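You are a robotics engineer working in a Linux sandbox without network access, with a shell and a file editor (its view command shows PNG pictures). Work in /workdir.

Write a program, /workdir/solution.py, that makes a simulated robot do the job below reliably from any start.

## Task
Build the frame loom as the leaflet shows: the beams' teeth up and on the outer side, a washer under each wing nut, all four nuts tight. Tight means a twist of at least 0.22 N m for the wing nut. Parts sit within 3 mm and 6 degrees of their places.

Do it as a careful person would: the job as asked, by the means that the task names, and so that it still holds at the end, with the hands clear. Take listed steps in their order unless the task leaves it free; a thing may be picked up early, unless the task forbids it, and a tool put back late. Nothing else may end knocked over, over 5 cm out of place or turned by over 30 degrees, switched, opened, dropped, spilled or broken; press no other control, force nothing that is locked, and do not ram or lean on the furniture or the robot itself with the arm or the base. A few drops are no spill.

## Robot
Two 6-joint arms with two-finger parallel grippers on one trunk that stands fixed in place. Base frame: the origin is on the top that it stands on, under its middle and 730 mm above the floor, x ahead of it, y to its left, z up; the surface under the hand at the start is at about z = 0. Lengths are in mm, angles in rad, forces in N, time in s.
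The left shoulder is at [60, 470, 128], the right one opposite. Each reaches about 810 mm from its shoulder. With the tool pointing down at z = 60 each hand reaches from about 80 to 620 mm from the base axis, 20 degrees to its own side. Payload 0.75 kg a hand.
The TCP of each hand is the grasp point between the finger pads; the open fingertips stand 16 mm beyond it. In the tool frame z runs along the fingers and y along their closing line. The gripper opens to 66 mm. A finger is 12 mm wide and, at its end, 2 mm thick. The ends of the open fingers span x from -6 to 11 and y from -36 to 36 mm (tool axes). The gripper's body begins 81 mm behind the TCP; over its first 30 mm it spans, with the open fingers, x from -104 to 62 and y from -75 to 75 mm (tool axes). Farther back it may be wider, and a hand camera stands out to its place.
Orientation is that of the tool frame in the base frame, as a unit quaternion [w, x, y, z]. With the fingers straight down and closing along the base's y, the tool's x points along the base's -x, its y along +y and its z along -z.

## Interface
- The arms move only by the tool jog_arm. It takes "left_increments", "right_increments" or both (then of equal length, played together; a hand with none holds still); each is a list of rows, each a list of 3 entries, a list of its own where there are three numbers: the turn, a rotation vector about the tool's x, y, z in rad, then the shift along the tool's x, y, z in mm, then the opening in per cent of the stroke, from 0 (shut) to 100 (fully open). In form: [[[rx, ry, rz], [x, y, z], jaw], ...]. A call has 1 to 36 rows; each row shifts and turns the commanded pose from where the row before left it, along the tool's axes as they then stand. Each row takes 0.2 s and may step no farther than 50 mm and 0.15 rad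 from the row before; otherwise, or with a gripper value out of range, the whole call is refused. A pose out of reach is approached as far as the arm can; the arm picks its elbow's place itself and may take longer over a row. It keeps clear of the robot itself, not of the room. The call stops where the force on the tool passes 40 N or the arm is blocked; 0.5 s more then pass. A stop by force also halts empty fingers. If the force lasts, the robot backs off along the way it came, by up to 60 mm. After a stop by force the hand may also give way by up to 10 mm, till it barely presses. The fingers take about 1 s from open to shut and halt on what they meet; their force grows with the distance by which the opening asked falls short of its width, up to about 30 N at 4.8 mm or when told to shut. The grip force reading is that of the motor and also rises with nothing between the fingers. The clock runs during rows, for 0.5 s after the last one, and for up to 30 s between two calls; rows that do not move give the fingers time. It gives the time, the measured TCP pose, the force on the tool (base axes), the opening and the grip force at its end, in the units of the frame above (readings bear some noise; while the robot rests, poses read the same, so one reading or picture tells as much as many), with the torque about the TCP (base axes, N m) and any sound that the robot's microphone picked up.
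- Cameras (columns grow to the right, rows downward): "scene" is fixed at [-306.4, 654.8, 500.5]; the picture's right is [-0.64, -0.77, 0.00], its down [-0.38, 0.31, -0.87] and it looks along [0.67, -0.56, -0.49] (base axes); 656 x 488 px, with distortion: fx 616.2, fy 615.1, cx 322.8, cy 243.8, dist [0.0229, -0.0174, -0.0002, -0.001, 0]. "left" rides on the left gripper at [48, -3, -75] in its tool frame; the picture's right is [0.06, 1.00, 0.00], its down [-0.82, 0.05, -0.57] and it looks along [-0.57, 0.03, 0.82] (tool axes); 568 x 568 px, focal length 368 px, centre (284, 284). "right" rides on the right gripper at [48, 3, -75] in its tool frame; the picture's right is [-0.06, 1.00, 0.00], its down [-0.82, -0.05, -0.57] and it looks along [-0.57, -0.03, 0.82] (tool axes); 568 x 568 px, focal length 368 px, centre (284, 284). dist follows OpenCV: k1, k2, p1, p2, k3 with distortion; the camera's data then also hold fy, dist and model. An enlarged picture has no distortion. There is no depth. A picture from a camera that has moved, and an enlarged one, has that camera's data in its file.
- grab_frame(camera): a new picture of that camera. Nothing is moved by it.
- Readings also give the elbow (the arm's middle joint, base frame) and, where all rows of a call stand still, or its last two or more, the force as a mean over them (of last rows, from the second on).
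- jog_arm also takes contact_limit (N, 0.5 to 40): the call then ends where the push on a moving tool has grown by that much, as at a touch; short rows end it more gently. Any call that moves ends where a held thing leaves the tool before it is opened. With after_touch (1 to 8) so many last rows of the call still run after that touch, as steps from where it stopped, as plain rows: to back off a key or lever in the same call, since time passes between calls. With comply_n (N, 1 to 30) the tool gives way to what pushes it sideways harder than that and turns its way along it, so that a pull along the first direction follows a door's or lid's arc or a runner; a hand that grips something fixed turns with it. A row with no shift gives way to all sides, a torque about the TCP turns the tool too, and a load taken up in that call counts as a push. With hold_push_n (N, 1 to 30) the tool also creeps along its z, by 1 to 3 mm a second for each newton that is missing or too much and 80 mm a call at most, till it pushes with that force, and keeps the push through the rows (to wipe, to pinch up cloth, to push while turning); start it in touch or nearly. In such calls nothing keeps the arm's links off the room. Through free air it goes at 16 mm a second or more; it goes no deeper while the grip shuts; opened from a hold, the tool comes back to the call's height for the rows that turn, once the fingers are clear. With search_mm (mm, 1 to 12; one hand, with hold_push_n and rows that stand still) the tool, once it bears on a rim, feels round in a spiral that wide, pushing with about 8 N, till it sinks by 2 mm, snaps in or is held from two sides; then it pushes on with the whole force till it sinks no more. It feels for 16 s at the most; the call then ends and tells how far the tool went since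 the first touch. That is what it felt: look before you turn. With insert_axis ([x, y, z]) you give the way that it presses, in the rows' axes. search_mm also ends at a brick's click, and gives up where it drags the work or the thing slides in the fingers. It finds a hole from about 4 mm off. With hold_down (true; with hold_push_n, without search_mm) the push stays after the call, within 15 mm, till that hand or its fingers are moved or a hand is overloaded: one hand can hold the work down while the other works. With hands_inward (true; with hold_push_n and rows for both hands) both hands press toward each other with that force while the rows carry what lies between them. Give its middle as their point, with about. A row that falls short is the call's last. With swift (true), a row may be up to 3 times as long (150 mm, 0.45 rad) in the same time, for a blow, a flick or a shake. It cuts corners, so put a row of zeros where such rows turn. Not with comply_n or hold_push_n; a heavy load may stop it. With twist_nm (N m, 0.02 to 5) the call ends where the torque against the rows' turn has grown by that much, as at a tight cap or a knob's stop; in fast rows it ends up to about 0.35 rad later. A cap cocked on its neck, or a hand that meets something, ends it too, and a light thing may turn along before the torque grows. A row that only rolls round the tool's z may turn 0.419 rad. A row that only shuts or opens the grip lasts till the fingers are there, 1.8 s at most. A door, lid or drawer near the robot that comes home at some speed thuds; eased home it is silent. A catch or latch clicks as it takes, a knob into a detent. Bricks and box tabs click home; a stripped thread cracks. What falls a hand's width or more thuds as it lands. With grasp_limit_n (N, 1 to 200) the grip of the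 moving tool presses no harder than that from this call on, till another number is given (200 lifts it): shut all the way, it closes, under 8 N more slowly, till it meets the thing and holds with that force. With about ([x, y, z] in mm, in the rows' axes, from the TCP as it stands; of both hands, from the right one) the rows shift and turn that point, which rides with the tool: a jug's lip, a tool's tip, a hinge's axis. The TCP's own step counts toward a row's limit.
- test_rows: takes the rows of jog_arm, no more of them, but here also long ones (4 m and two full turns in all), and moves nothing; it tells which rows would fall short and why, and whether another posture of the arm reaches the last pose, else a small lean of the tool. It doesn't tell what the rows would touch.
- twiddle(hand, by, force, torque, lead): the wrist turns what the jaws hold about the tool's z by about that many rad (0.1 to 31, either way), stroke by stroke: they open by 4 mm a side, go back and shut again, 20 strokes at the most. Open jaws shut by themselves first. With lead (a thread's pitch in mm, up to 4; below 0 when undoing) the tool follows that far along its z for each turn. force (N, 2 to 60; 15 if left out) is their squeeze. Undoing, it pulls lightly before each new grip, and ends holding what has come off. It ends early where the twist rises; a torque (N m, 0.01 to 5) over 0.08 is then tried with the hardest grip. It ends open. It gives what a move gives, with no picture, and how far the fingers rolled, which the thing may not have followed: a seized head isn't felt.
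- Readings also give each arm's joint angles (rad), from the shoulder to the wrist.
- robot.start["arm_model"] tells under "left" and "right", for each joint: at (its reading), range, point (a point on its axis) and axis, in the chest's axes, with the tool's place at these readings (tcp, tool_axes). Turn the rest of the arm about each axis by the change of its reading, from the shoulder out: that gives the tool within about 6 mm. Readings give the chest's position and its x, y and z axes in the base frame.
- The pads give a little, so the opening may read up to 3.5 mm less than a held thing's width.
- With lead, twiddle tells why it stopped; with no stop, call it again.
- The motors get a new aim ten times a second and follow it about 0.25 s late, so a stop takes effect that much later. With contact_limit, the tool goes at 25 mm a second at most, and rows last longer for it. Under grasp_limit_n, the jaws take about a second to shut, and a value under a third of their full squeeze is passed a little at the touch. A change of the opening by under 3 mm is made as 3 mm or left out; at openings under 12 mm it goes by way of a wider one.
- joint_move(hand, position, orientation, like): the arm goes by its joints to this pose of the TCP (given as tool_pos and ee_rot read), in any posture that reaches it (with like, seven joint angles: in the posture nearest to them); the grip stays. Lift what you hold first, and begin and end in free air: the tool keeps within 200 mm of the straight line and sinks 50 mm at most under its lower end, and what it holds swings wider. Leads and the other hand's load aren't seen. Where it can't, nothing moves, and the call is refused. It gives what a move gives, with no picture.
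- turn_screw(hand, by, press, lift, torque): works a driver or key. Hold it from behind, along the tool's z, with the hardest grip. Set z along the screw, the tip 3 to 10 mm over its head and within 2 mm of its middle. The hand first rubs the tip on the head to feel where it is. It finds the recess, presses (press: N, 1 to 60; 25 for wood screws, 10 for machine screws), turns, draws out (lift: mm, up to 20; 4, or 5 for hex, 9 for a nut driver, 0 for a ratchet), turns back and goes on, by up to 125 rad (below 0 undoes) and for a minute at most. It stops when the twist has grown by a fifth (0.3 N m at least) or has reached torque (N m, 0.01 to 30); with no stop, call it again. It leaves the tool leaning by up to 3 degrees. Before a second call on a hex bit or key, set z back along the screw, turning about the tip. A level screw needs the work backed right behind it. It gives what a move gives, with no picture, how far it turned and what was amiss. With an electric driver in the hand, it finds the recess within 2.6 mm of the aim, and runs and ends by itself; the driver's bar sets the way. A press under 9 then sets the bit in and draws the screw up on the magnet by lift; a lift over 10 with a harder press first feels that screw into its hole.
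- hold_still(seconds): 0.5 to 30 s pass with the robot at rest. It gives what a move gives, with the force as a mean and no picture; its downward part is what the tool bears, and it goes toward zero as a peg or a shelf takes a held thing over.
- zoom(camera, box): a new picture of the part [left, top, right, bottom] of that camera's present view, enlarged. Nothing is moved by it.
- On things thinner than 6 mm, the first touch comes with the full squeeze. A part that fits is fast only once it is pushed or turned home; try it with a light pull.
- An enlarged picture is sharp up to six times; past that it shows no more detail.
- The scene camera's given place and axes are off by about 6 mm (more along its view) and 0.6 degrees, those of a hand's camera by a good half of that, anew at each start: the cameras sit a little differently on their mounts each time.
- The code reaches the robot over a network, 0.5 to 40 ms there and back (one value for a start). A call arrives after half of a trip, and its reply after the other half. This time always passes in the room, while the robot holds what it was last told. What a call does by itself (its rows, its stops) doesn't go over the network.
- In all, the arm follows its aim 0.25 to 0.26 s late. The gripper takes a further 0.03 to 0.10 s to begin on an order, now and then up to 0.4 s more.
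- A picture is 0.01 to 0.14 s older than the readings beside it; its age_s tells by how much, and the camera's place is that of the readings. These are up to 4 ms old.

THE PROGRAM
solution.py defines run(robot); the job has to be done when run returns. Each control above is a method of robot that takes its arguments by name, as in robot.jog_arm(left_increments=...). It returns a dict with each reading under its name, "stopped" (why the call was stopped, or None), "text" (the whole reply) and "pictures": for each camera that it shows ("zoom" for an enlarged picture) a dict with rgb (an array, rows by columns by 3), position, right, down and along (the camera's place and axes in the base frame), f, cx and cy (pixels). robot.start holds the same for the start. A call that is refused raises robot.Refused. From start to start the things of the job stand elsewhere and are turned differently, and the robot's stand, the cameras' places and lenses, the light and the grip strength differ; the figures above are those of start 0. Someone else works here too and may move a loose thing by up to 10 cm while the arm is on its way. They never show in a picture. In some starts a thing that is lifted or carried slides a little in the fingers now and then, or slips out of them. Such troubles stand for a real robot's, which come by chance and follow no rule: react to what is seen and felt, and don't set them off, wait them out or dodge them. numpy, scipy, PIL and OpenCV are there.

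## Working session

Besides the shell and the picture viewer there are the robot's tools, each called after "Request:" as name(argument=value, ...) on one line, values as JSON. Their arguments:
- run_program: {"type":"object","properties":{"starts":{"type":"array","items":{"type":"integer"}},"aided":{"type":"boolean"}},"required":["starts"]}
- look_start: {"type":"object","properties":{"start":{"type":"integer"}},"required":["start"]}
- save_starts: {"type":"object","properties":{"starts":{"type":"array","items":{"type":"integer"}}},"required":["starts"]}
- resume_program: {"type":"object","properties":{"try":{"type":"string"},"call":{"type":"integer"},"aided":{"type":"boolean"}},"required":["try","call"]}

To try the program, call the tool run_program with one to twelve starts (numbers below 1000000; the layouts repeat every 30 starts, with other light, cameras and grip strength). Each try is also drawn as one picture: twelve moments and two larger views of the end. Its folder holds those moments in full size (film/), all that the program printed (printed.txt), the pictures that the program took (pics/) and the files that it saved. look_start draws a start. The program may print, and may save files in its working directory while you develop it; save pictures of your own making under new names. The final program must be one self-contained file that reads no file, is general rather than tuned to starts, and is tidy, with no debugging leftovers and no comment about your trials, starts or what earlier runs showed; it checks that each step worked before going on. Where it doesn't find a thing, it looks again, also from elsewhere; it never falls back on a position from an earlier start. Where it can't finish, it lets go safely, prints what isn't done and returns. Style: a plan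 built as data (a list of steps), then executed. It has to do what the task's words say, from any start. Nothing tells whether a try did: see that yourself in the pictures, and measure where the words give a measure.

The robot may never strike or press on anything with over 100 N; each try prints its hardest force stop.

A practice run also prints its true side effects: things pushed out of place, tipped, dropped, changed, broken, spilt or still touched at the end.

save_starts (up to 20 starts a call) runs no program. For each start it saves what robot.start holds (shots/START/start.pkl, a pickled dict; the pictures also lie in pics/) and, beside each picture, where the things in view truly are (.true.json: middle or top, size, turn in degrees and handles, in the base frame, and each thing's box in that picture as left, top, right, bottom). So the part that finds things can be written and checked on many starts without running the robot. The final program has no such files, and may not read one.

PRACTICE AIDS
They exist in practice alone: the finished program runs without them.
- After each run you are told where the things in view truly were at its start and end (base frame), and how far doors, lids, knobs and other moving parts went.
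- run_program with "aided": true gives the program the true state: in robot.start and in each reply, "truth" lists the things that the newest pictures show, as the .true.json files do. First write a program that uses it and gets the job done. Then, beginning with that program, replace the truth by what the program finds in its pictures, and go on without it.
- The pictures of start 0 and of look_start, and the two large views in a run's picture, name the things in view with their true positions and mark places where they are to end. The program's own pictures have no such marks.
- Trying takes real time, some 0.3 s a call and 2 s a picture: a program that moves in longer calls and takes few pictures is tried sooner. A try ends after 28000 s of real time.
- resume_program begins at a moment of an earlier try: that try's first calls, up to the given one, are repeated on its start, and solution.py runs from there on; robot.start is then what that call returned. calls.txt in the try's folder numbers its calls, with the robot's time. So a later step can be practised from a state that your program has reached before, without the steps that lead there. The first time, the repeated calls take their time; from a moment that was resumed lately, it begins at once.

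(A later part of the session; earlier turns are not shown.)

```bash
cd /workdir; cat src/30_vision.py src/40_arm.py
```

```text
# ---------------------------------------------------------------- pictures

# hue (degrees), saturation and log brightness, all against the table's grey
ANY = (-9, 9)
COLOURS = {WOOD: ((-68, -46), (0.26, 0.72), ANY), BRASS: ((-100, -58), (0.62, 9), ANY),
           BEAM: ((-45, -22), (0.30, 0.9), ANY), RED: ((-20, 0), (0.40, 9), ANY),
           BLUE: ((118, 168), (0.13, 9), ANY), CAP: ((-50, -22), (0.22, 0.6), (-9, -0.2)),
           STEEL: (None, (-9, 0.22), (-0.45, 9)), TOOTH: (None, (-9, 0.27), (-0.35, 9)),
           DARK: (None, (-9, 0.3), (-9, -0.5)), SLATE: (None, (-9, 0.12), (-9, -0.3)),
           PAPER: (None, (-9, 0.22), (0.1, 9)), SHINY: (None, (-9, 0.22), (-0.6, 9)), HOLE: (None, ANY, ANY)}
HUED = np.array([COLOURS[stuff][0] is not None for stuff in range(len(COLOURS))])


def within(x, span, soft):
    return np.clip(np.minimum(x - span[0], span[1] - x) / soft + 0.5, 0, 1)


def like(colours, stuff):
    hue, saturation, light = colours
    hues, saturations, lights = COLOURS[stuff]
    score = within(saturation, saturations, 0.1) * within(light, lights, 0.2)
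    return score if hues is None else score * within(hue, hues, 6)


class View:
    """A picture, the pose T of its camera, and the pixels that the fingers block."""

    def __init__(self, picture, grey):
        self.rgb, self.T = picture['rgb'], None
        self.f, self.c = float(picture['f']), np.array([picture['cx'], picture['cy']]) - 0.5
        self.size = np.array(self.rgb.shape[1::-1])
        self.cache, self.blocked = {}, np.zeros(self.rgb.shape[:2], bool)
        self.grey = self.table_grey(grey)

    def table_grey(self, usual):
        L = np.log(cv2.resize(self.rgb, None, fx=0.125, fy=0.125, interpolation=cv2.INTER_AREA) + 6.0).reshape(-1, 3)
        if usual is None:
            return np.median(L[(np.ptp(L, axis=1) < 0.25) & (L.mean(1) > np.log(70))], 0)
        light = (L - usual).mean(1)
        plain = light[(np.ptp(L - usual, axis=1) < 0.045) & (abs(light - 0.05) < 0.33)]
        return usual + np.median(np.r_[plain, np.zeros(len(L) // 25)])

    def smooth(self, sigma):
        if sigma not in self.cache:
            self.cache[sigma] = cv2.GaussianBlur(self.rgb.astype(np.float32), (0, 0), sigma)
        return self.cache[sigma]

    def pixels(self, points):
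        local = (points - self.T[:3, 3]) @ self.T[:3, :3]
        return local[..., :2] / np.maximum(local[..., 2:], 1.0) * self.f + self.c, local[..., 2]

    def ground(self, pixels, z):
        """Where the rays of these pixels meet the level z."""
        xy = (np.asarray(pixels, float) - self.c) / self.f
        rays = np.concatenate([xy, np.ones_like(xy[..., :1])], -1) @ self.T[:3, :3].T
        return self.T[:3, 3] + rays * (z - self.T[2, 3]) / np.minimum(rays[..., 2:], -0.02)

    def colours(self, rgb):
        L = np.log(rgb + 6) - self.grey.astype(np.float32)
        u, v = L[..., 0] - L[..., 1], L[..., 2] - L[..., 1]
        return deg(np.arctan2(v, u)), np.hypot(u, v), L.mean(-1)

    def likeness(self, stuff):
        if 'colours' not in self.cache:
            self.cache['colours'] = self.colours(self.smooth(1.2))
        if ('like', stuff) not in self.cache:
            score = like(self.cache['colours'], stuff)
            if stuff == SHINY:
                width = int(12 * self.f / self.T[2, 3]) | 1
                rise = cv2.morphologyEx(self.cache['colours'][2], cv2.MORPH_TOPHAT, np.ones((width, width)))
                score *= within(rise, (0.2, 9), 0.15)
            self.cache['like', stuff] = score.astype(np.float32)
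        return self.cache['like', stuff]

    def scale(self, point):
        """Pixels to the millimetre at this point."""
        return self.f / max(20.0, self.pixels(point)[1])

    def cover(self, shape, T, mm):
        """The pixels that the shape covers, with a rim."""
        width = int(2 * mm * self.scale(apply(T, shape.middle))) | 1
        return cv2.dilate((self.paint(shape, T) >= 0).astype(np.uint8), np.ones((width, width))) > 0

    def paint(self, shape, T, project=None, size=None):
        """A picture of the shape's stuffs, with -1 beside it."""
        canvas = np.full((self.size if size is None else size)[::-1], -1, np.int16)
        for i in np.argsort(-norm(apply(T, shape.middles) - self.T[:3, 3], axis=1)):
            at, depth = (project or self.pixels)(apply(T, shape.corners[i]))
            if depth.min() > 1:
                hull = cv2.convexHull((np.clip(at, -3e4, 3e4) * 8).round().astype(np.int32))
                cv2.fillConvexPoly(canvas, hull, int(shape.stuffs[i]), shift=3)
        return canvas


def find_edges(view, shape, T, reach, blockers, spacing=4.0):
    """Looks along the normals of the shape's contour for the edges in the picture."""
    eye = apply(inv(T), view.T[:3, 3])
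    X, out, shows = shape.outline(eye)
    W = apply(T, X)
    at, depth = view.pixels(W)
    along = view.pixels(W + 0.1 * shape.t @ T[:3, :3].T)[0] - at
    dense = np.where((shape.stuff == HOLE) | (shape.kind == SIDE), 2.0, 1.0)
    k = np.nonzero(shows & (depth > 15) & (at > 3).all(1) & (at < view.size - 4).all(1)
                   & (shape.lot < norm(along, axis=1) * 10 * shape.length * dense / spacing))[0]
    k = k[~view.blocked[at[k, 1].round().astype(int), at[k, 0].round().astype(int)]]
    k = k[~shape.hides(eye, X[k] + 0.3 * out[k], shape.owner[k], -0.1)]
    for other, place in blockers:
        k = k[~other.hides(apply(inv(place), view.T[:3, 3]), apply(inv(place), W[k] + 0.5 * EZ))]
    if len(k) == 0:
        return None
    W, at, stuff, along = W[k], at[k], shape.stuff[k], unit(along[k])
    normal = along[:, ::-1] * [1, -1]
    normal *= np.sign(dot(normal, view.pixels(W + 0.1 * out[k] @ T[:3, :3].T)[0] - at))[:, None]
    pitch = 1.0 if reach < 16 else 2.0
    n = int(np.ceil(reach / pitch)) + 3
    steps = np.arange(-n, n + 1) * pitch
    line = at[:, None] + steps[None, :, None] * normal[:, None]
    profile = sum(cv2.remap(view.smooth(0.7 * pitch), (line + s * along[:, None]).astype(np.float32), None,
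                            cv2.INTER_LINEAR, borderMode=cv2.BORDER_REPLICATE) for s in (-1.3, 0, 1.3)) / 3
    colours = view.colours(profile)
    change = (profile[:, 2:] - profile[:, :-2]) / np.exp(view.grey).astype(np.float32)
    light = change.mean(-1)
    slope = np.sqrt(dot(change, change) - 2.6 * light ** 2)
    inside = np.zeros(profile.shape[:2])
    for s in np.unique(stuff):
        inside[stuff == s] = like([c[stuff == s] for c in colours], s)
    strength = slope[:, 2:-2]
    peak = (strength >= slope[:, 1:-3]) & (strength > slope[:, 3:-1])
    score = peak * strength ** 2 / (strength ** 2 + 0.07 ** 2) * np.maximum(inside[:, 1:-5], inside[:, :-6])
    score *= 1 - 0.9 * HUED[stuff, None] * np.minimum(inside[:, 5:-1], inside[:, 6:])
    score *= (stuff != HOLE)[:, None] | (light[:, 2:-2] < 0)
    best = (score * (0.3 + strength) * np.exp(-(steps[3:-3] / reach) ** 2)).argmax(1)
    rows = np.arange(len(k))
    a, b, c = (slope[rows, best + j] for j in (1, 2, 3))
    offset = steps[best + 3] + pitch * np.clip(0.5 * (a - c) / np.minimum(a - 2 * b + c, -1e-9), -0.5, 0.5)
    weight = np.where(score[rows, best] > 0.2, score[rows, best], 0)
    return dict(k=k, X=X[k], normal=normal, found=at + offset[:, None] * normal, weight=weight, view=view,
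                leeway=np.maximum(1.5, 0.3 * view.f / depth[k]))


def misses(edges, T):
    """Pixel misses along the normals, and their slopes against a nudge of T."""
    view, normal = edges['view'], edges['normal']
    W = apply(T, edges['X'])
    at, depth = view.pixels(W)
    slope = np.c_[normal, -dot(normal, at - view.c) / view.f] * (view.f / depth)[:, None] @ view.T[:3, :3].T
    return dot(edges['found'] - at, normal), np.hstack([slope, np.cross(W - T[:3, 3], slope)])


class Fit:
    """The pose near guess (covariance: spread) at which the shape's contour lies on the pictures' edges."""

    def __init__(self, shape, guess, spread, views, mm, blockers=()):
        self.T, self.covariance, self.share, self.count = guess, spread, 0.0, 0
        prior = np.linalg.inv(spread)
        scale = max(view.scale(apply(guess, shape.middle)) for view in views)
        first, last = np.clip(mm * scale, 5, 80), max(3.0, 0.5 * scale)
        for reach in np.r_[np.geomspace(first, last, 2 + int(2 * np.log(max(1, first / last)))), last]:
            self.edges = [e for e in (find_edges(view, shape, self.T, reach, blockers) for view in views) if e]
            if not self.edges:
                return
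            weight, leeway = (np.concatenate([e[key] for e in self.edges]) for key in ('weight', 'leeway'))
            for soft in reach * np.array([0.6, 0.4, 0.25, 0.18]):
                miss, J = map(np.concatenate, zip(*[misses(e, self.T) for e in self.edges]))
                w = weight / (1 + (miss / np.maximum(soft, leeway / 2)) ** 2) ** 2 / max(1.0, 0.3 * reach) ** 2
                H = J.T * w @ J + prior
                self.T = nudge(self.T, np.linalg.solve(H, J.T * w @ miss + prior @ gap(self.T, guess)))
        good = (weight > 0) & (abs(miss) < leeway)
        self.covariance, self.share, self.count = np.linalg.inv(H), good.mean(), good.sum()


def spread_of(across, up, tilt, turn):
    """A pose's covariance from millimetres and degrees."""
    return np.diag(np.r_[across, across, up, rad([tilt, tilt, turn])] ** 2)


def spread_about(T, centre, mm, degrees):
    """The covariance of T if it swings about centre."""
    A = np.eye(6)
    A[:3, 3:] = np.cross(np.eye(3), T[:3, 3] - centre).T
    return A @ spread_of(mm, mm, degrees, degrees) @ A.T


def patches(view, kind, free, level):
    """The middles of the patches of the kind's colour, largest first, with their share of its size."""
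    mask = ((view.likeness(kind.stuffs[0]) > 0.5) & free).astype(np.uint8)
    mask = cv2.morphologyEx(mask, cv2.MORPH_CLOSE, np.ones((5, 5)))
    _, _, stats, middles = cv2.connectedComponentsWithStats(mask)
    sides = np.sort(np.ptp(kind.shape.tips, axis=0))
    found = []
    for area, middle in zip(stats[1:, 4], middles[1:]):
        point = view.ground(middle, level + kind.shape.middle[2])
        share = area / view.scale(point) ** 2 / (sides[1] * sides[2])
        if 0.1 < share < 2.5 and area > 25 and norm(point - view.T[:3, 3]) < 650:
            found.append((share, point))
    return sorted(found, key=lambda patch: -patch[0])


def match(view, kind, centre, free, level):
    """The likeliest poses near centre, by laying the kind's outline on its colours."""
    half, play, grain = 56, 36, kind.shape.size / 40
    steps = np.arange(-half - play, half + play) * grain
    plane = np.stack(np.meshgrid(centre[0] + steps, centre[1] + steps, centre[2]), -1)[:, :, 0]
    at = view.pixels(plane)[0].astype(np.float32)
    layers = {stuff: cv2.remap((view.likeness(stuff) - 0.4) * free, at, None, cv2.INTER_LINEAR)
              for stuff in kind.stuffs}

    def project(points):
        pixels, depth = view.pixels(points)
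        return (view.ground(pixels, centre[2]) - centre)[:, :2] / grain + half, depth

    peaks = []
    for rest in kind.rests:
        ring = []
        for yaw in np.arange(0, kind.period, rad(5 if kind.shape.size > 50 else 15)):
            T = flat(centre[0], centre[1], yaw, level) @ rest
            stencil = view.paint(kind.shape, T, project, (2 * half, 2 * half))
            score = sum(cv2.matchTemplate(layer, (stencil == stuff).astype(np.float32), cv2.TM_CCORR)
                        for stuff, layer in layers.items())
            _, best, _, (i, j) = cv2.minMaxLoc(score)
            ring.append((best, shift((i - play) * grain, (j - play) * grain) @ T))
        peaks += [peak for i, peak in enumerate(ring)
                  if peak[0] >= max(ring[i - 1][0], ring[(i + 1) % len(ring)][0])]
    peaks.sort(key=lambda peak: -peak[0])
    return [T for score, T in peaks[:4] if score > 0.85 * peaks[0][0] > 0]


def filling(view, kind, T, free):
    """How much of the thing shows in the picture, and how much of that has the right colour."""
    painted = view.paint(kind.shape, T)
    whole = view.paint(kind.shape, T, lambda points: (view.pixels(points)[0] / 4 + 200, view.pixels(points)[1]),
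                       (540, 540))
    shows = (painted == kind.stuffs[0]) & free
    if not shows.any():
        return 0.0, 0.0
    return shows.sum() / max(shows.sum(), 16 * (whole == kind.stuffs[0]).sum()), view.likeness(kind.stuffs[0])[shows].mean()


# ---------------------------------------------------------------- arms

LIMITS = np.array([[-2.5, -1.6, 0.5, -1.9, 0.12, -3.0], [2.5, 1.2, 3.0, 1.9, 2.15, 3.0]])
LINKS = [(0, 0, 0), (0, 0, 0), (59.55, 0, 300), (0, 0, 200), (0, 0, 100), (0, 0, 199.8)]
UPPER, FORE, HAND = np.hypot(59.55, 300), 300.0, 199.8
STROKE = 66.0
# how far off the base, the joint zeros, the camera mount and the sag of three joints may be
DOUBTS = np.r_[6, 6, 3, 0.012, 0.012, 0.02, rad([2, 2, 2, 4, 3, 4]), 4, 4, 4, [0.006] * 3, [0.01] * 3]


class Stopped(Exception):
    """A move ended before its last row."""


def chain(q):
    """The joints' poses, from the shoulder; the last one is the tool's."""
    R, p, joints = np.eye(3), np.zeros(3), []
    for angle, link, turn in zip(q, LINKS, (rot_z, rot_y, rot_y, rot_z, rot_y, rot_z)):
        p = p + R @ link
        R = R @ turn(angle)
        joints.append(pose(R, p))
    return joints


def forward(q):
    return chain(q)[-1]


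def sagging(q):
    """How the joints give under the arm's weight, for each of the three sag figures."""
    fore = np.sin(q[1] + q[2])
    return np.eye(6)[:, [1, 2, 4]] * [(np.sin(q[1] + 0.2) + fore) / 2, fore, np.sin(q[1] + q[2] + q[4])]


def backward(T):
    """The joint angles for a pose of the tool; beyond reach the elbow is straight."""
    x, y, z = T[:3, 3] - HAND * T[:3, 2]
    cosine = np.clip((x * x + y * y + z * z - UPPER ** 2 - FORE ** 2) / (2 * UPPER * FORE), -1, 1)
    bend, kink = np.arccos(cosine), np.arctan2(LINKS[2][0], LINKS[2][2])
    waist = np.arctan2(y, x)
    lean = np.arctan2(np.hypot(x, y), z) - np.arctan2(FORE * np.sin(bend), UPPER + FORE * cosine) - kink
    M = (rot_z(waist) @ rot_y(lean + bend + kink)).T @ T[:3, :3]
    return np.array([waist, lean, bend + kink, np.arctan2(M[1, 2], M[0, 2]),
                     np.arccos(np.clip(M[2, 2], -1, 1)), np.arctan2(M[2, 1], -M[2, 0])])


def from_quaternion(wxyz):
    w, v = wxyz[0], np.array(wxyz[1:])
    return rot(unit(v) * 2 * np.arctan2(norm(v), w))


def camera_pose(picture):
    u, _, v = np.linalg.svd(np.array([picture['right'], picture['down'], picture['along']]).T)
    return pose(u @ v, picture['position'])


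def between(A, B, pace, turn=0.12):
    """Poses along the straight way from A to B."""
    step = gap(A, B)
    n = int(max(1, np.ceil(norm(step[:3]) / pace), np.ceil(norm(step[3:]) / turn)))
    return [nudge(A, step * i / n) for i in range(1, n + 1)]


def joint_steps(a, b, pace):
    """Joint angles from a to b, so that the tool moves by about pace at a time."""
    n = int(max(norm(forward(a)[:3, 3] - forward(b)[:3, 3]) / pace, abs(b - a).max() * 280 / pace)) + 1
    return [a + (b - a) * i / n for i in range(1, n + 1)]


class Arm:
    """Moves one arm. Poses are true ones, as far as the calibration in self.errors tells."""

    def __init__(self, robot, side):
        self.robot, self.side = robot, side
        start = robot.start
        self.shoulder = shift(*np.add(start['arm_model'][side]['point'][1], start['chest position']))
        hand = 1 if side == 'left' else -1
        self.given_mount = pose(rot_z(rad(90 - 3.43 * hand)) @ rot_x(rad(-35.07)), (48, -2.88 * hand, -74.7))
        self.errors, self.calibrated, self.skews, self.grey = np.zeros(len(DOUBTS)), False, [], None
        self.lens = {key: start['pictures'][side][key] for key in ('f', 'cx')}
        self.note(start)
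        self.aim, self.bias, self.jaw, self.held = self.q.copy(), np.zeros(6), STROKE, None

    def note(self, reply):
        self.read = pose(from_quaternion(reply[self.side + '_ee_rot']), reply[self.side + '_tool_pos'])
        self.q = self.joints_of(self.read)
        self.opening, self.twist = reply[self.side + '_opening'], np.array(reply[self.side + '_torque'])

    def joints_of(self, read):
        return backward(inv(self.shoulder) @ read)

    @property
    def base(self):
        return nudge(self.shoulder, self.errors[:6])

    @property
    def mount(self):
        return nudge(self.given_mount, self.errors[12:18])

    @property
    def T(self):
        return self.tool_at(self.q)

    def offsets(self, q):
        return self.errors[6:12] + sagging(q) @ self.errors[18:]

    def tool_at(self, q):
        return self.base @ forward(q + self.offsets(q))

    def solve(self, T):
        """The joint readings at which the tool truly stands at T, or None."""
        true = backward(inv(self.base) @ T)
        q = true - self.offsets(true - self.offsets(true))
        return q if ((q > LIMITS[0]) & (q < LIMITS[1])).all() else None

    @staticmethod
    def friction(q):
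        """How far each joint trails its aim while it moves."""
        load = (np.sin(q[1] + 0.2) + np.sin(q[1] + q[2])) / 2
        return rad([0.2, 0.15 + 0.5 * load, 0.33, 0.08, 0.05, 0.25])

    def send(self, aims, jaws, **options):
        """Plays one row for each of the aims, which are joint angles."""
        last, rows = forward(self.aim), []
        for aim, jaw in zip(aims, jaws):
            T = forward(aim)
            for part in between(last, T, 49, 0.148):
                step = inv(last) @ part
                rows.append([rot_log(step[:3, :3]).tolist(), step[:3, 3].tolist(), 100 * jaw / STROKE])
                last = part
        self.aim, self.jaw = aims[-1], jaws[-1]
        self.play(rows, **options)

    def play(self, rows, **options):
        for i in range(0, len(rows), 36):
            reply = self.robot.jog_arm(**{self.side + '_increments': rows[i:i + 36]}, **options)
            self.note(reply)
            if reply['stopped']:
                self.aim, self.bias = self.q.copy(), np.zeros(6)
                raise Stopped(reply['stopped'])

    def follow(self, path, jaw=None, learn=True):
        """Runs through joint angles, leading each joint by its friction."""
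        before = self.q
        heading, aims = np.zeros(6), []
        for q, last in zip(path, [before] + path[:-1]):
            heading = np.clip(heading + (q - last) / rad(0.06), -1, 1)
            aims.append(q + self.bias + heading * self.friction(q))
        self.send(aims, [self.jaw if jaw is None else jaw] * len(aims))
        if learn:
            moved = np.clip((self.q - before) / rad(0.1), -1, 1) if len(path) == 1 else heading
            band = self.friction(self.q)
            lag = self.aim - self.q
            self.bias = np.where(abs(moved) == 1, lag - moved * band,
                                 np.clip(self.bias, lag - 0.7 * band, lag + 0.7 * band))

    def line(self, T, pace=30.0, jaw=None, learn=True):
        path = [self.solve(P) for P in between(self.T, T, pace)]
        if any(q is None for q in path):
            raise Stopped('the way leads out of reach')
        self.follow(path, jaw, learn)

    def swing(self, q, pace=40.0, jaw=None):
        """Goes to the joint angles q with all joints turning evenly."""
        self.follow(joint_steps(self.q, q, pace), jaw)

    def rest(self):
        self.send([self.aim], [self.jaw])

    def grip(self, jaw, **options):
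        self.send([self.aim], [jaw], **options)

    def look(self, points=None, rim=0.0):
        """A picture from the hand's camera, enlarged round the points if there are any."""
        if points is None:
            picture = self.robot.grab_frame(camera=self.side)['pictures'][self.side]
        else:
            local = apply(inv(self.T @ self.mount), points)
            at = local[:, :2] / np.maximum(local[:, 2:], 1) * self.lens['f'] + self.lens['cx']
            at = np.clip(at, 0, 2 * self.lens['cx'])
            half = np.ptp(at, axis=0).max() / 2 + 8 + rim * self.lens['f'] / max(60, local[:, 2].mean())
            half = np.clip(half, 50, self.lens['cx'])
            middle = np.clip((at.min(0) + at.max(0)) / 2, half, 2 * self.lens['cx'] - half)
            box = np.r_[middle - half, middle + half].round().astype(int).tolist()
            picture = self.robot.zoom(camera=self.side, box=box)['pictures']['zoom']
        read = camera_pose(picture) @ inv(self.given_mount)
        self.skews.append(read[:3, 3] - self.read[:3, 3])
        view = View(picture, self.grey)
        view.q, view.opening = self.joints_of(shift(*-np.median(self.skews, 0)) @ read), self.opening
        self.grey = view.grey if self.grey is None else self.grey
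        return self.place(view)

    def place(self, view):
        """Gives the view its camera's pose by the present calibration, and masks the fingers."""
        view.tool = self.tool_at(view.q)
        view.T = view.tool @ self.mount
        fingers = view.paint(hand_shape(round(view.opening), False), view.tool) >= 0
        width = int((1.2 if self.calibrated else 7) * view.f / 100) * 2 + 1
        view.blocked = cv2.dilate(fingers.astype(np.uint8), np.ones((width, width))) > 0
        return view


class Sight:
    """A thing's pose as a hand's camera saw it; the thing None stands for that hand's fingertips."""

    def __init__(self, arm, view, thing, T, covariance):
        self.arm, self.q, self.thing, self.seen = arm, view.q, thing, inv(view.T) @ T
        self.weight = np.linalg.inv(np.linalg.cholesky(covariance))

    def miss(self):
        """The weighted miss, and its slopes against the arm's errors."""
        arm = self.arm
        joints = arm.base @ np.array(chain(self.q + arm.offsets(self.q)))
        tool = joints[-1] if self.thing else np.eye(4)
        camera = tool @ arm.mount
        seen, target = (camera @ self.seen, self.thing.T) if self.thing else (camera @ self.seen @ PAD, PAD)

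        def turning(axes, centres):
            return np.c_[np.cross(axes, seen[:3, 3] - centres), axes].T

        swing = turning(joints[range(6), :3, [2, 1, 1, 2, 1, 2]], joints[:, :3, 3]) * bool(self.thing)
        slopes = np.c_[np.c_[np.eye(6, 3), turning(np.eye(3), arm.base[:3, 3])] * bool(self.thing), swing,
                       np.eye(6, 3) @ tool[:3, :3], turning(tool[:3, :3].T, camera[:3, 3]), swing @ sagging(self.q)]
        return self.weight @ gap(target, seen), self.weight @ slopes * DOUBTS


def calibrate(sights):
    """Fits the arms' errors, and the places of the things, to all the sights."""
    arms = list(dict.fromkeys(sight.arm for sight in sights))
    things = list(dict.fromkeys(sight.thing for sight in sights if sight.thing))
    n, slide = len(DOUBTS), np.eye(6)[:, [0, 1, 5]] * [50, 50, 0.2]
    for turn in range(6):
        miss, J = np.zeros((len(sights), 6)), np.zeros((len(sights), 6, n * len(arms) + 3 * len(things)))
        for i, sight in enumerate(sights):
            miss[i], J[i, :, n * arms.index(sight.arm):][:, :n] = sight.miss()
            if sight.thing:
                J[i, :, n * len(arms) + 3 * things.index(sight.thing):][:, :3] = -sight.weight @ slide
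        J, sizes = J.reshape(miss.size, -1), norm(miss, axis=1)
        trust = 1 / (1 + (turn > 1) * (sizes / max(6, 2.5 * np.median(sizes))) ** 4)
        x = np.concatenate([arm.errors / DOUBTS for arm in arms] + [np.zeros(3 * len(things))])
        weighted = J.T * np.repeat(trust, 6)
        step = -np.linalg.solve(weighted @ J + np.eye(len(x)), weighted @ miss.ravel() + x)
        for arm, change in zip(arms, step[:n * len(arms)].reshape(-1, n)):
            arm.errors = arm.errors + change * DOUBTS
        for thing, change in zip(things, step[n * len(arms):].reshape(-1, 3)):
            thing.local = nudge(thing.local, slide @ change)
    return sizes
```

```bash
cd /workdir; cat src/50_bench.py src/60_hands.py
```

```text
# ---------------------------------------------------------------- what lies on the bench

class Thing:
    """A thing whose pose is kept relative to its parent: the table (None), a hand or the frame."""

    def __init__(self, kind, T):
        self.kind, self.shape, self.parent, self.local = kind, kind.shape, None, T

    @property
    def T(self):
        return self.local if self.parent is None else self.parent.T @ self.local

    @property
    def middle(self):
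        return apply(self.T, self.shape.middle)

    def attach(self, parent, T):
        self.parent, self.local = parent, T if parent is None else inv(parent.T) @ T


def levelled(T):
    return flat(T[0, 3], T[1, 3], yaw_of(T))


class Bench:
    """Finds the things and keeps track of them."""

    def __init__(self):
        self.things, self.sights = [Thing(STAND, np.eye(4))], []

    def all(self, kind):
        return [thing for thing in self.things if thing.kind is kind]

    def missing(self, kind):
        return kind.count - len(self.all(kind))

    def blockers(self, but):
        return [(thing.shape, thing.T) for thing in self.things if thing is not but]

    def clearance(self, shape, T, skip=(), most=15.0):
        """How near the shape at T comes to the things, up to most."""
        centre, skin = apply(T, shape.middle), None
        for thing in self.things:
            if thing in skip or norm(thing.middle - centre) > shape.size + thing.shape.size + most:
                continue
            to_thing = inv(thing.T) @ T
            most = thing.shape.distance(apply(to_thing, shape.skin), most)
            most = shape.distance(apply(inv(to_thing), thing.shape.skin), max(most, 0)) if most > 0 else most
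            if most <= 0:
                break
        return most

    def unexplained(self, view, but=None):
        free = ~view.blocked
        for thing in self.things:
            if thing is not but and thing.kind is not BOARD:
                free &= ~view.cover(thing.shape, thing.T, 4 if thing.shape.size > 150 else 2)
        return free

    def level_at(self, kind, point):
        """The height at which a small thing lies at this point."""
        for board in self.all(BOARD):
            if kind in (NUT, WASHER) and board.shape.distance(apply(inv(board.T), [[*point[:2], 4]]), 5) < 0:
                return 16.0 if kind is WASHER else 8.0
        return 0.0

    def detect(self, view, kind, spread, free, blockers=(), near=None, radius=0):
        """Fits of the kind to the patches of its colour."""
        free, fits = free.copy(), []
        spots = patches(view, kind, free, 0)
        if near is not None:
            spots = [spot for spot in spots if norm(spot[1][:2] - near[:2]) < radius + kind.shape.size]
        for _, point in spots[:kind.count + 3]:
            if any(kind.shape.distance(apply(inv(f.T), [point]), 8) < 8 for f in fits):
                continue
            level = self.level_at(kind, point)
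            point = view.ground(view.pixels(point)[0], level + kind.shape.middle[2])
            tries = [Fit(kind.shape, T, spread(T), [view], kind.shape.size / 10 + 1, blockers)
                     for T in match(view, kind, point, free, level)]
            for f in sorted(tries, key=lambda f: -f.count * f.share)[:1]:
                f.shows, f.fill = filling(view, kind, f.T, free)
                TRACE.append((kind.name, f.share, f.shows, f.fill, f.count, apply(f.T, kind.shape.middle), view, f.T))
                if f.share > 0.5 and f.shows > 0.45 and f.fill > 0.55:
                    fits.append(f)
                    free &= ~view.cover(kind.shape, f.T, 2)
        return fits

    def sight_fingers(self, arm, views):
        """In the mean of many pictures the fingers stand out against an even ground."""
        mean = sum(view.rgb.astype(np.float32) for view in views) / len(views)
        view = View(dict(rgb=mean, f=views[0].f, cx=views[0].c[0] + 0.5, cy=views[0].c[1] + 0.5), arm.grey)
        view.q, view.opening = views[0].q, views[0].opening
        arm.place(view).blocked[:] = False
        spread = spread_about(view.tool, view.T[:3, 3], 4, 0.4)
        f = Fit(hand_shape(view.opening, False, 0.5), view.tool, spread, [view], 8)
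        TRACE.append(('finger', f.share))
        if f.share > 0.7:
            self.sights.append(Sight(arm, view, None, f.T, spread_of(0.1, 0.15, 0.5, 0.5)))
            calibrate(self.sights)
            arm.calibrated = True

    def sight_marks(self, arm, view, kinds):
        """Calibrates the arm further on those big things of which there is only one."""
        def spread(T):
            return spread_about(T, view.T[:3, 3], 8, 4)

        for kind in kinds:
            arm.place(view)
            known = self.all(kind)
            settled = len({id(sight.q) for sight in self.sights if sight.arm is arm and sight.thing}) > 2
            fits = [Fit(kind.shape, thing.T, spread(thing.T), [view], 14) for thing in known]
            fits = [f for f in fits if f.share > 0.6 and f.count > 60]
            if not fits and not (known and settled):
                fits = self.detect(view, kind, spread, self.unexplained(view, *known))
            for f in fits[:1]:
                thing = known[0] if known else Thing(kind, levelled(f.T))
                if abs(wrap(yaw_of(f.T) - yaw_of(thing.T))) > np.pi / 2:
                    f.T = f.T @ flat(0, 0, np.pi)
                if norm(gap(f.T, thing.T) / [90, 90, 90, 0.3, 0.3, 0.3]) < 1:
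                    floor = spread_about(f.T, view.T[:3, 3], *((0.15, 0.03) if kind is FRAME else (0.4, 0.1)))
                    self.things += [] if known else [thing]
                    self.sights.append(Sight(arm, view, thing, f.T, f.covariance + floor))
                    calibrate(self.sights)
        view.cache.clear()

    def find_leaflet(self, views):
        """The leaflet's foot is a long border between the table and what looks white from everywhere."""
        cells = np.stack(np.meshgrid(np.arange(250, 850, 5.0), np.arange(-450, 600, 5.0), 0), -1)[:, :, 0]
        white, looks = 0, 0.5
        for view in views:
            at = view.pixels(cells)[0].astype(np.float32)
            free = (~view.blocked).astype(np.float32)
            white = white + cv2.remap(view.likeness(PAPER) * free, at, None, cv2.INTER_LINEAR)
            looks = looks + cv2.remap(free, at, None, cv2.INTER_LINEAR)
            view.cache.clear()
        x, y = np.meshgrid(np.arange(-20, 21) * 5.0, np.arange(-52, 53) * 5.0)
        peaks = []
        for yaw in rad(np.arange(-16, 17, 2)):
            deep, wide = x * np.cos(yaw) + y * np.sin(yaw), abs(y * np.cos(yaw) - x * np.sin(yaw))
            stencil = 2 * ((deep > 0) & (deep < 25) & (wide < 210)) - ((abs(deep) < 25) & (wide < 245))
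            score = cv2.matchTemplate((white / looks).astype(np.float32), stencil.astype(np.float32), cv2.TM_CCORR)
            _, best, _, (i, j) = cv2.minMaxLoc(score)
            peaks.append((best / (stencil > 0).sum(), flat(*cells[j + 52, i + 20, :2], yaw)))
        best, T = max(peaks, key=lambda peak: peak[0])
        if best > 0.15:
            f = Fit(LEAFLET.shape, T, spread_of(15, 1, 0.3, 3), views, 15, self.blockers(None))
            self.things.append(Thing(LEAFLET, f.T if f.share > 0.5 else T))
            for view in views:
                view.cache.clear()

    def gather(self, views):
        """Adds the things that are still missing and show in these pictures."""
        for kind in KINDS:
            for view in views:
                if self.missing(kind):
                    for f in self.detect(view, kind, kind.spread, self.unexplained(view), self.blockers(None)):
                        if self.missing(kind):
                            self.things.append(Thing(kind, f.T))
                    view.cache.clear()


TRACE = []


# ---------------------------------------------------------------- looking, reaching, picking up and putting down

# x, y (mirrored for the right arm), z; heading, pitch and roll of the hand in degrees
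HIGH_STATIONS = [(326, 133, 361, 155, 30, 0), (433, 257, 311, -155, 35, 0), (326, 377, 341, -155, 30, 0),
                 (189, 205, 312, -155, 25, 0), (176, 109, 295, 90, 15, 0), (337, 220, 325, 0, 0, 0)]
LOW_STATIONS = [(390, 190, 205, -55, 5, 10), (340, 150, 205, 60, 0, -10), (300, 230, 140, 0, -15, 0),
                (290, 110, 160, 40, 15, 15), (320, 140, 150, -25, -5, -18), (410, 240, 125, 70, 10, 0),
                (410, 230, 125, -75, 10, 0), (250, 130, 125, 20, -20, 0)]
PARKED = (260, 470, 230, 0, 0, 0)
HOVER = 45.0


class Trouble(Exception):
    """Something did not go as planned; the step looks again and tries anew."""


def pointing(p, yaw, pitch=0.0, roll=0.0):
    """A pose of the tool with the fingers down; at yaw 0 its camera is on the robot's side."""
    return pose(rot_z(yaw) @ np.diag([-1.0, 1, -1]) @ rot_y(pitch) @ rot_x(roll), p)


def heading(arm, point):
    return np.arctan2(point[1] - arm.shoulder[1, 3], point[0] - arm.shoulder[0, 3])


def station(arm, x, y, z, yaw, pitch, roll):
    side = 1 if arm.side == 'left' else -1
    return pointing((x, side * y, z), heading(arm, (x, side * y)) + side * rad(yaw), rad(pitch), side * rad(roll))


def strain(arm, T):
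    """How awkward a pose is for the arm; infinite out of reach."""
    q = arm.solve(T)
    if q is None or q[4] < 0.3 or q[2] < 0.6:
        return np.inf
    return 4 * max(0, 1.1 - q[2]) + max(0, abs(q[5]) - 2.2) + 2 * max(0, 0.7 - q[4]) + 0.5 * abs(q[3])


def lowest(shape, T):
    return apply(T, shape.tips)[:, 2].min()


class Hold:
    """A way to take a thing: the arm, one of its kind's grips, and the hand's yaw and pitch."""

    def __init__(self, arm, thing, grip, yaw, pitch):
        self.arm, self.thing, self.grip, self.yaw, self.pitch = arm, thing, grip, yaw, pitch
        self.width, self.jaw = grip[2], min(STROKE, grip[2] + 14)

    @property
    def T(self):
        point, axis, _ = self.grip
        thing, yaw = self.thing, self.yaw
        if thing.kind is not WASHER:
            across = thing.T[:3, :3] @ axis
            yaw += wrap(2 * (np.arctan2(-across[0], across[1]) - yaw)) / 2
        T = pointing(apply(thing.T, point), yaw, self.pitch) @ inv(PAD)
        floor = lowest(thing.shape, thing.T) + 1.2 if thing.kind is not WASHER else 0.0
        return shift(z=max(0, floor - lowest(hand_shape(self.jaw, False), T))) @ T


class Hands(Bench):
    """Moves the two arms among the things."""

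    def __init__(self, robot):
        super().__init__()
        self.left, self.right = self.arms = Arm(robot, 'left'), Arm(robot, 'right')

    def room(self, arm, T, jaw=None, skip=(), most=15.0):
        """How near the hand at T, and what it holds, come to the table and the other things."""
        loads = [(hand_shape(round(arm.opening if jaw is None else jaw)), T)]
        if arm.held:
            loads.append((arm.held.shape, T @ arm.held.local))
        for shape, place in loads:
            most = self.clearance(shape, place, [arm.held, *skip], most)
        return most

    def over(self, arm, T, height):
        """Joint angles for T lifted till all of the hand is at this height, and drawn in if need be."""
        low = min([lowest(hand_shape(STROKE), T)] + ([lowest(arm.held.shape, T @ arm.held.local)] if arm.held else []))
        inward = -rot_z(heading(arm, T[:3, 3])) @ EX
        for back in range(0, 200, 15):
            q = arm.solve(shift(*(back * inward + max(0, height - low) * EZ)) @ T)
            if q is not None and q[2] > 0.55:
                return q
        return None

    def travel(self, arm, T, jaw=None):
        """Takes the hand to T, over whatever lies between."""
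        goal = arm.solve(T)
        if goal is None:
            raise Trouble('a place is out of reach')
        other = self.left if arm is self.right else self.right
        if norm(other.T[:2, 3] - station(other, *PARKED)[:2, 3]) > 60 and norm(T[:2, 3] - station(arm, *PARKED)[:2, 3]) > 1:
            self.park(other)
        widest, routes = max(arm.opening, jaw or 0), []
        middle = pointing(arm.shoulder[:3, 3] + [300, -0.5 * arm.shoulder[1, 3], 60], heading(arm, (360, arm.shoulder[1, 3] / 2)))
        for height, via in ((35, []), (85, []), (140, []), (140, [middle]), (220, [middle])):
            stops = [arm.q] + [self.over(arm, P, height) for P in (arm.T, *via, T)] + [goal]
            if all(q is not None for q in stops):
                way = [arm.tool_at(q) for a, b in zip(stops[1:], stops[2:-1]) for q in joint_steps(a, b, 20)]
                routes.append((min(self.room(arm, P, widest, most=14) for P in way), stops))
                if routes[-1][0] >= 14:
                    break
        if not routes:
            raise Trouble('there is no way to a place')
        stops = max(routes, key=lambda route: route[0])[1]
        for a, b in zip(stops, stops[1:]):
            if abs(a - b).max() > 0.004:
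                arm.swing(b, jaw=jaw if a is not stops[0] else None)
        if jaw is not None and arm.jaw != jaw:
            arm.grip(jaw)

    def park(self, arm):
        self.travel(arm, station(arm, *PARKED))

    def survey(self):
        """Calibrates both arms on the things while looking round, and finds all the things."""
        views = []
        for arm in self.arms:
            arm.swing(arm.solve(station(arm, *PARKED)), jaw=STROKE)
        for arm, marks in zip(self.arms, ((FRAME, STICK, BAR), (BOARD, FRAME, STICK))):
            own = []
            for stop in HIGH_STATIONS + LOW_STATIONS:
                arm.swing(arm.solve(station(arm, *stop)))
                arm.rest()
                own.append(arm.look())
                own[-1].arm = arm
            arm.swing(arm.solve(station(arm, *PARKED)))
            self.sight_fingers(arm, own)
            for view in own:
                self.sight_marks(arm, view, marks)
            views += own
        views = [view.arm.place(view) for view in views]
        self.find_leaflet(views)
        self.gather(views)
        for board in self.all(BOARD):
            if sum(apply(inv(board.T), washer.middle)[0] for washer in self.all(WASHER)) > 0:
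                board.local = board.local @ flat(0, 0, np.pi)

    def measure(self, arm, thing, mm=4.0, up=1.0, tilt=0.5, turn=4.0, points=None):
        """Looks at a thing that is about where it is thought to be, and corrects its pose."""
        view = arm.look(apply(thing.T, thing.shape.tips if points is None else points), mm)
        f = Fit(thing.shape, thing.T, spread_of(mm, up, tilt, turn), [view], 1.5 * mm, self.blockers(thing))
        note('measure', view, thing, f)
        if f.share < 0.55 or f.count < 30:
            return False
        thing.attach(thing.parent, f.T)
        return True

    def holds(self, arms, thing, grips, pitches):
        """The ways in which the arms can take the thing, easiest first."""
        ways = []
        for grip in grips:
            across = thing.T[:3, :3] @ grip[1]
            if abs(across[2]) < 0.6:
                first = np.arctan2(-across[0], across[1])
                for arm, pitch, yaw in product(arms, pitches, range(0, 360, 15 if thing.kind is WASHER else 180)):
                    hold = Hold(arm, thing, grip, first + rad(yaw), rad(pitch))
                    T = hold.T
                    if thing.kind is WASHER and thing.middle[2] > 12 and any(
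                            abs(T[:3, 1] @ board.T[:3, 1]) > 0.2 for board in self.all(BOARD)):
                        continue
                    hold.cost = max(strain(arm, T), strain(arm, shift(z=HOVER) @ T)) + abs(pitch) / 40
                    if hold.cost < np.inf:
                        ways.append(hold)
        return sorted(ways, key=lambda hold: hold.cost)

    def fits_in(self, hold):
        """Whether there is room for the hand, opened a little less if need be."""
        for spare in (14, 9, 6):
            hold.jaw = min(STROKE, hold.width + spare)
            T, hand = hold.T, hand_shape(round(hold.jaw))
            if apply(T, hand.tips)[hand.tips[:, 2] < -60, 2].min() < 6:
                return False
            if all(self.clearance(shape, shift(z=up) @ T, [hold.thing], 3) > 1.5
                   for shape, up in ((hand, 2), (hand_shape(hold.width), 2), (hand, 20), (hand, HOVER))):
                return True
        return False

    def lower(self, arm, T):
        """Comes down on T in shorter and shorter steps, each of which corrects the last."""
        for up in (14, 5, 0):
            if arm.T[2, 3] - T[2, 3] > up + 3 or not up:
                arm.line(shift(z=up) @ T, 15)

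    def pick(self, hold):
        arm, thing = hold.arm, hold.thing
        self.travel(arm, shift(z=HOVER) @ hold.T, min(STROKE, hold.width + 30))
        arm.rest()
        if not self.measure(arm, thing, tilt=4 if thing.kind is NUT else 0.5):
            raise Trouble('the %s is not where it was' % thing.kind.name)
        arm.line(shift(z=25) @ hold.T, jaw=hold.jaw)
        self.lower(arm, hold.T)
        note('grip error', inv(hold.T) @ arm.T)
        arm.grip(0)
        note('opening', arm.opening, hold.width)
        if not hold.width - 4.5 < arm.opening < hold.width + 1.5:
            arm.grip(hold.jaw)
            arm.line(shift(z=HOVER) @ arm.T)
            raise Trouble('the fingers missed the %s' % thing.kind.name)
        aside = apply(inv(arm.T) @ thing.T, hold.grip[0])[1]
        thing.attach(arm, shift(*(-aside * arm.T[:3, 1])) @ thing.T)
        arm.held = thing

    def lift(self, arm, height=HOVER):
        """Lifts what the hand holds and sees how it lies in the fingers."""
        arm.line(shift(z=height) @ arm.T, 15)
        arm.rest()
        if not self.measure(arm, arm.held, 2, 1.5, 4, 4):
            raise Trouble('the %s is not in the hand' % arm.held.kind.name)

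    def release(self, arm, parent=None, spare=12):
        thing, arm.held = arm.held, None
        thing.attach(parent, thing.T)
        arm.grip(min(STROKE, arm.opening + spare))
        arm.line(shift(z=HOVER) @ arm.T, 20)

    def put(self, arm, place):
        """Sets what the hand holds down at this pose."""
        T = place @ inv(arm.held.local)
        self.travel(arm, shift(z=25) @ T)
        self.lower(arm, shift(z=-0.7) @ T)
        thing = arm.held
        self.release(arm)
        thing.attach(None, place)
```

```bash
cd /workdir; cat dev/base.py dev/x013.py; cat solution.py | head -20
```

```text
import sys,os,pickle,time,glob,json
for _f in sorted(glob.glob('/workdir/src/[1-8]*.py')): exec(compile(open(_f).read(),_f,'exec'))
np.set_printoptions(precision=2,suppress=True,linewidth=160)
def draw(v,s,T,im=None,col=(0,255,0),k=1):
    im=cv2.resize(v.rgb,None,fx=k,fy=k,interpolation=cv2.INTER_CUBIC) if im is None else im
    eye=apply(inv(T),v.T[:3,3]);X,o,m=s.outline(eye);X=X[m];m=~s.hides(eye,X+.2*o[m],s.owner[m],-.1);at,d=v.pixels(apply(T,X[m]))
    for u in np.round((at[d>5]+.5)*k-.5).astype(int):
        if 0<=u[0]<im.shape[1] and 0<=u[1]<im.shape[0]: im[u[1],u[0]]=col
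    return im
def sheet(ims,cols,f,size=None):
    from PIL import Image
    ims=[cv2.resize(i,(size,size),interpolation=cv2.INTER_AREA) if size else i for i in ims]
    while len(ims)%cols: ims.append(0*ims[0])
    Image.fromarray(np.vstack([np.hstack(ims[i:i+cols]) for i in range(0,len(ims),cols)])).save(f,quality=90)
def loadviews(run,tag,arm):
    out=[]
    for d in pickle.load(open(f'/workdir/runs/{run}/views.pkl','rb')):
        if d['tag']==tag and d['side']==arm.side:
            v=View(dict(rgb=cv2.imdecode(d['rgb'],1),f=d['f'],cx=d['c'][0]+.5,cy=d['c'][1]+.5),arm.grey);v.q=d['q'];v.opening=d['opening'];out.append(arm.place(v))
    return out
class Spy:
    """counts calls so that a state can be saved for resume_program"""
    def __init__(s,r): s.r=r;s.n=0;s.start=r.start;s.Refused=r.Refused;s.last=r.start;s.truth=[]
    def __getattr__(s,k):
        if k.startswith('__'): raise AttributeError(k)
        f=getattr(s.r,k)
        def g(*a,**o):
            s.n+=1;x=f(*a,**o)
            if 'clock' in x: s.last=x
            s.reply=x;s.truth=x.get('truth',s.truth)
            return x
        return g
SPY=[None];LOGF=[None]
def fmt(x):
    if isinstance(x,np.ndarray) and x.shape==(4,4): return '(%.1f %.1f %.1f|%.1f %.1f %.1f)'%(*x[:3,3],*deg(rot_log(x[:3,:3])))
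    if isinstance(x,np.ndarray): return '['+' '.join('%.2f'%v for v in x.ravel())+']'
    if isinstance(x,(float,np.floating)): return '%.2f'%x
    if isinstance(x,Thing): return x.kind.name
    return str(x)
def note(what,*a):
    n=SPY[0].n if SPY[0] else 0
    if a and isinstance(a[0],View):
        v,t,f=a[:3];os.makedirs('fits',exist_ok=True)
        im=draw(v,t.shape,t.T,col=(255,0,0));cv2.imwrite(f'fits/{n:04d}.jpg',draw(v,t.shape,f.T,im)[...,::-1])
        a=(t,'share',f.share,int(f.count),gap(t.T,f.T)*[1,1,1,57.3,57.3,57.3],*a[3:])
    with open('log.txt','a') as o: print(n,'t%.0f'%(SPY[0].last['clock'] if SPY[0] else 0),what,*map(fmt,a),file=o)
ALLK=KINDS+[LEAFLET,STAND]
def save(job,name):
    th=job.things;A=list(job.arms)
    ref=lambda x:None if x is None else ('arm',A.index(x)) if x in A else ('thing',th.index(x))
    d=dict(n=SPY[0].n,things=[(ALLK.index(t.kind),ref(t.parent),{k:v for k,v in vars(t).items() if k not in('kind','shape','parent')}) for t in th],
      arms=[({k:v for k,v in vars(a).items() if k not in('robot','held')},ref(a.held)) for a in A],
      sights=[(ref(s.arm),ref(s.thing),s.q,s.seen,s.weight) for s in job.sights if s.thing is None or s.thing in th],
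      job={k:v for k,v in vars(job).items() if k not in('things','sights','left','right','arms','robot')})
    pickle.dump(d,open(f'state_{name}.pkl','wb'));note('SAVED',name)
def load(cls,robot,f):
    d=pickle.load(open(f,'rb'));job=cls.__new__(cls);job.robot=robot;robot.n=d['n'];vars(job).update(d['job'])
    A=job.left,job.right=job.arms=tuple(Arm.__new__(Arm) for _ in range(2));th=job.things=[Thing(ALLK[k],np.eye(4)) for k,_,_ in d['things']]
    de=lambda r:None if r is None else (A if r[0]=='arm' else th)[r[1]]
    for t,(_,p,v) in zip(th,d['things']): vars(t).update(v);t.parent=de(p)
    for a,(v,h) in zip(A,d['arms']): vars(a).update(v);a.held=de(h);a.robot=robot
    job.sights=[]
    for a,t,q,seen,w in d['sights']:
        s=Sight.__new__(Sight);s.arm,s.thing,s.q,s.seen,s.weight=de(a),de(t),q,seen,w;job.sights.append(s)
    return job
exec(open('/workdir/dev/base.py').read())
def trim(arm,T,point,good=.3,tries=4):
    """wrist-only corrections so that the tool point stands over its place"""
    for i in range(tries):
        e=apply(T,point)-apply(arm.T,point);turn=gap(arm.T,T)[5]
        if norm(e[:2])<good and abs(turn)<rad(.15): break
        lever=apply(arm.T,point)-apply(arm.T,[0,0,-HAND]);e[2]=0
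        R=rot(np.cross(lever,e)/(lever@lever)*.9+turn*EZ*.9);A=arm.tool_at(arm.aim);W=apply(A,[0,0,-HAND])
        q=arm.solve(pose(R@A[:3,:3],W+R@(A[:3,3]-W)));arm.bias+=q-arm.aim;arm.send([q],[arm.jaw])
    return apply(arm.T,point)-apply(T,point)
def pecks(job,arm,seat,touch,n,rng,name):
    """seat: pose in the frame; touch: height over the seat at which the bolts' tops are met"""
    F=job.all(FRAME)[0];t=arm.held
    for i in range(n):
        if i%5==0:
            T=F.T@seat@inv(t.local);job.travel(arm,shift(z=touch+25)@T@shift(0,0 if t.kind is WASHER else 12*(-1)**i,0));arm.rest()
            job.measure(arm,F,2,1,.2,1);job.measure(arm,t,1,1,3,1);note('in hand',t.local)
        a=rng.uniform(0,7);off=np.array([np.cos(a),np.sin(a),0])*(0 if i==n-1 else rng.uniform(0,2.2))
        T0=F.T@seat@inv(t.local);T=shift(*off)@T0;P=t.local[:3,3]
        if i%5==0: arm.line(shift(z=touch+12)@T,15)
        arm.line(shift(z=touch+6)@T,15);arm.line(shift(z=touch+2.5)@T,15);trim(arm,shift(z=touch+2.5)@T,P)
        rel=lambda:np.r_[(inv(F.T@seat)@t.T)[:3,3]-[0,0,touch],deg(rot_log((inv(F.T@seat)@t.T)[:3,:3]))]
        a=rel();arm.line(shift(z=touch-4)@T,2.5,learn=False);b=rel();f=arm.robot.last[arm.side+'_force']
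        note('peck '+name,'off',norm(a[:2]),a,'->',b,'F',np.array(f),'open',arm.opening)
        if i==n-1: return b[2]<-2
        arm.line(shift(z=touch+9)@T,4,learn=False)
def run(robot):
    robot=SPY[0]=Spy(robot);job=Hands(robot);job.survey();save(job,'survey');rng=np.random.default_rng(1)
    note('missing',[k.name for k in KINDS if job.missing(k)])
    L,R=job.arms;F=job.all(FRAME)[0]
    def take(arm,things,grips,pitches):
        H=sorted([h for t in things for h in job.holds([arm],t,grips,pitches)],key=lambda h:h.cost)
        for h in H:
            if job.fits_in(h): return h
    try:
        # washer: board -> table -> pinch off the table
        h=take(R,job.all(WASHER),WASHER.grips,[0]);job.pick(h);job.lift(R);note('in hand',h.thing.local);w=h.thing
        for x,y in product((300,260,340,220),(-20,-60,-100,-200,-260)):
            P=flat(x,y,yaw_of(w.T),3)
            if job.room(R,P@inv(w.local),30)>=14 and strain(R,P@inv(w.local))<1: break
        job.put(R,P);w.local[2,3]=0;R.rest();job.measure(R,w)
        for dz in (0.3,-1.5,-3):
            T=pointing(w.middle*[1,1,0],heading(R,w.middle))@shift(*-TIP);job.travel(R,shift(z=30)@T,28);R.rest();job.measure(R,w)
            T=pointing(w.middle*[1,1,0]+[0,0,dz],heading(R,w.middle))@shift(*-TIP);job.lower(R,T);z=apply(R.T,TIP)[2];R.grip(0);o=R.opening
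            note('pinch',dz,'tip z',z,'opening',o);R.line(shift(z=20)@R.T);R.rest();note('lifted',R.opening);R.look(apply(R.T,[[0,-25,16],[0,25,16]]))
            job.lower(R,shift(z=1.5)@T);R.grip(28);R.line(shift(z=30)@R.T)
    except (Trouble,Stopped) as e: note('TROUBLE',e);R.grip(66);R.held=None
    try:
        h=take(L,job.all(WARP_BEAM),WARP_BEAM.grips,[0]);job.pick(h);job.lift(L);save(job,'beam')
        x=130*np.sign(F.T[1,0]);seat=flat(x,0,0 if x>0 else np.pi,RAIL)
        if pecks(job,L,seat,BOLT_TOP-RAIL,16,rng,'beam'):
            T=F.T@seat@inv(L.held.local);L.line(shift(z=-1)@T,3,learn=False);note('home',inv(F.T@seat)@L.held.T);job.release(L,F);L.rest();job.measure(L,h.thing)
    except (Trouble,Stopped) as e: note('TROUBLE',e)
exec(open('/workdir/dev/base.py').read())
def trim(arm,T,point,good=.3,tries=4):
    """wrist-only corrections so that the tool point stands over its place"""
    for i in range(tries):
        e=apply(T,point)-apply(arm.T,point);turn=gap(arm.T,T)[5]
        if norm(e[:2])<good and abs(turn)<rad(.15): break
        lever=apply(arm.T,point)-apply(arm.T,[0,0,-HAND]);e[2]=0
        R=rot(np.cross(lever,e)/(lever@lever)*.9+turn*EZ*.9);A=arm.tool_at(arm.aim);W=apply(A,[0,0,-HAND])
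        q=arm.solve(pose(R@A[:3,:3],W+R@(A[:3,3]-W)));arm.bias+=q-arm.aim;arm.send([q],[arm.jaw])
    return apply(arm.T,point)-apply(T,point)
def pecks(job,arm,seat,touch,n,rng,name):
    """seat: pose in the frame; touch: height over the seat at which the bolts' tops are met"""
    F=job.all(FRAME)[0];t=arm.held
    for i in range(n):
        if i%5==0:
            T=F.T@seat@inv(t.local);job.travel(arm,shift(z=touch+25)@T@shift(0,0 if t.kind is WASHER else 12*(-1)**i,0));arm.rest()
            job.measure(arm,F,2,1,.2,1);job.measure(arm,t,1,1,3,1);note('in hand',t.local)
        a=rng.uniform(0,7);off=np.array([np.cos(a),np.sin(a),0])*(0 if i==n-1 else rng.uniform(0,2.2))
        T0=F.T@seat@inv(t.local);T=shift(*off)@T0;P=t.local[:3,3]
        if i%5==0: arm.line(shift(z=touch+12)@T,15)
```

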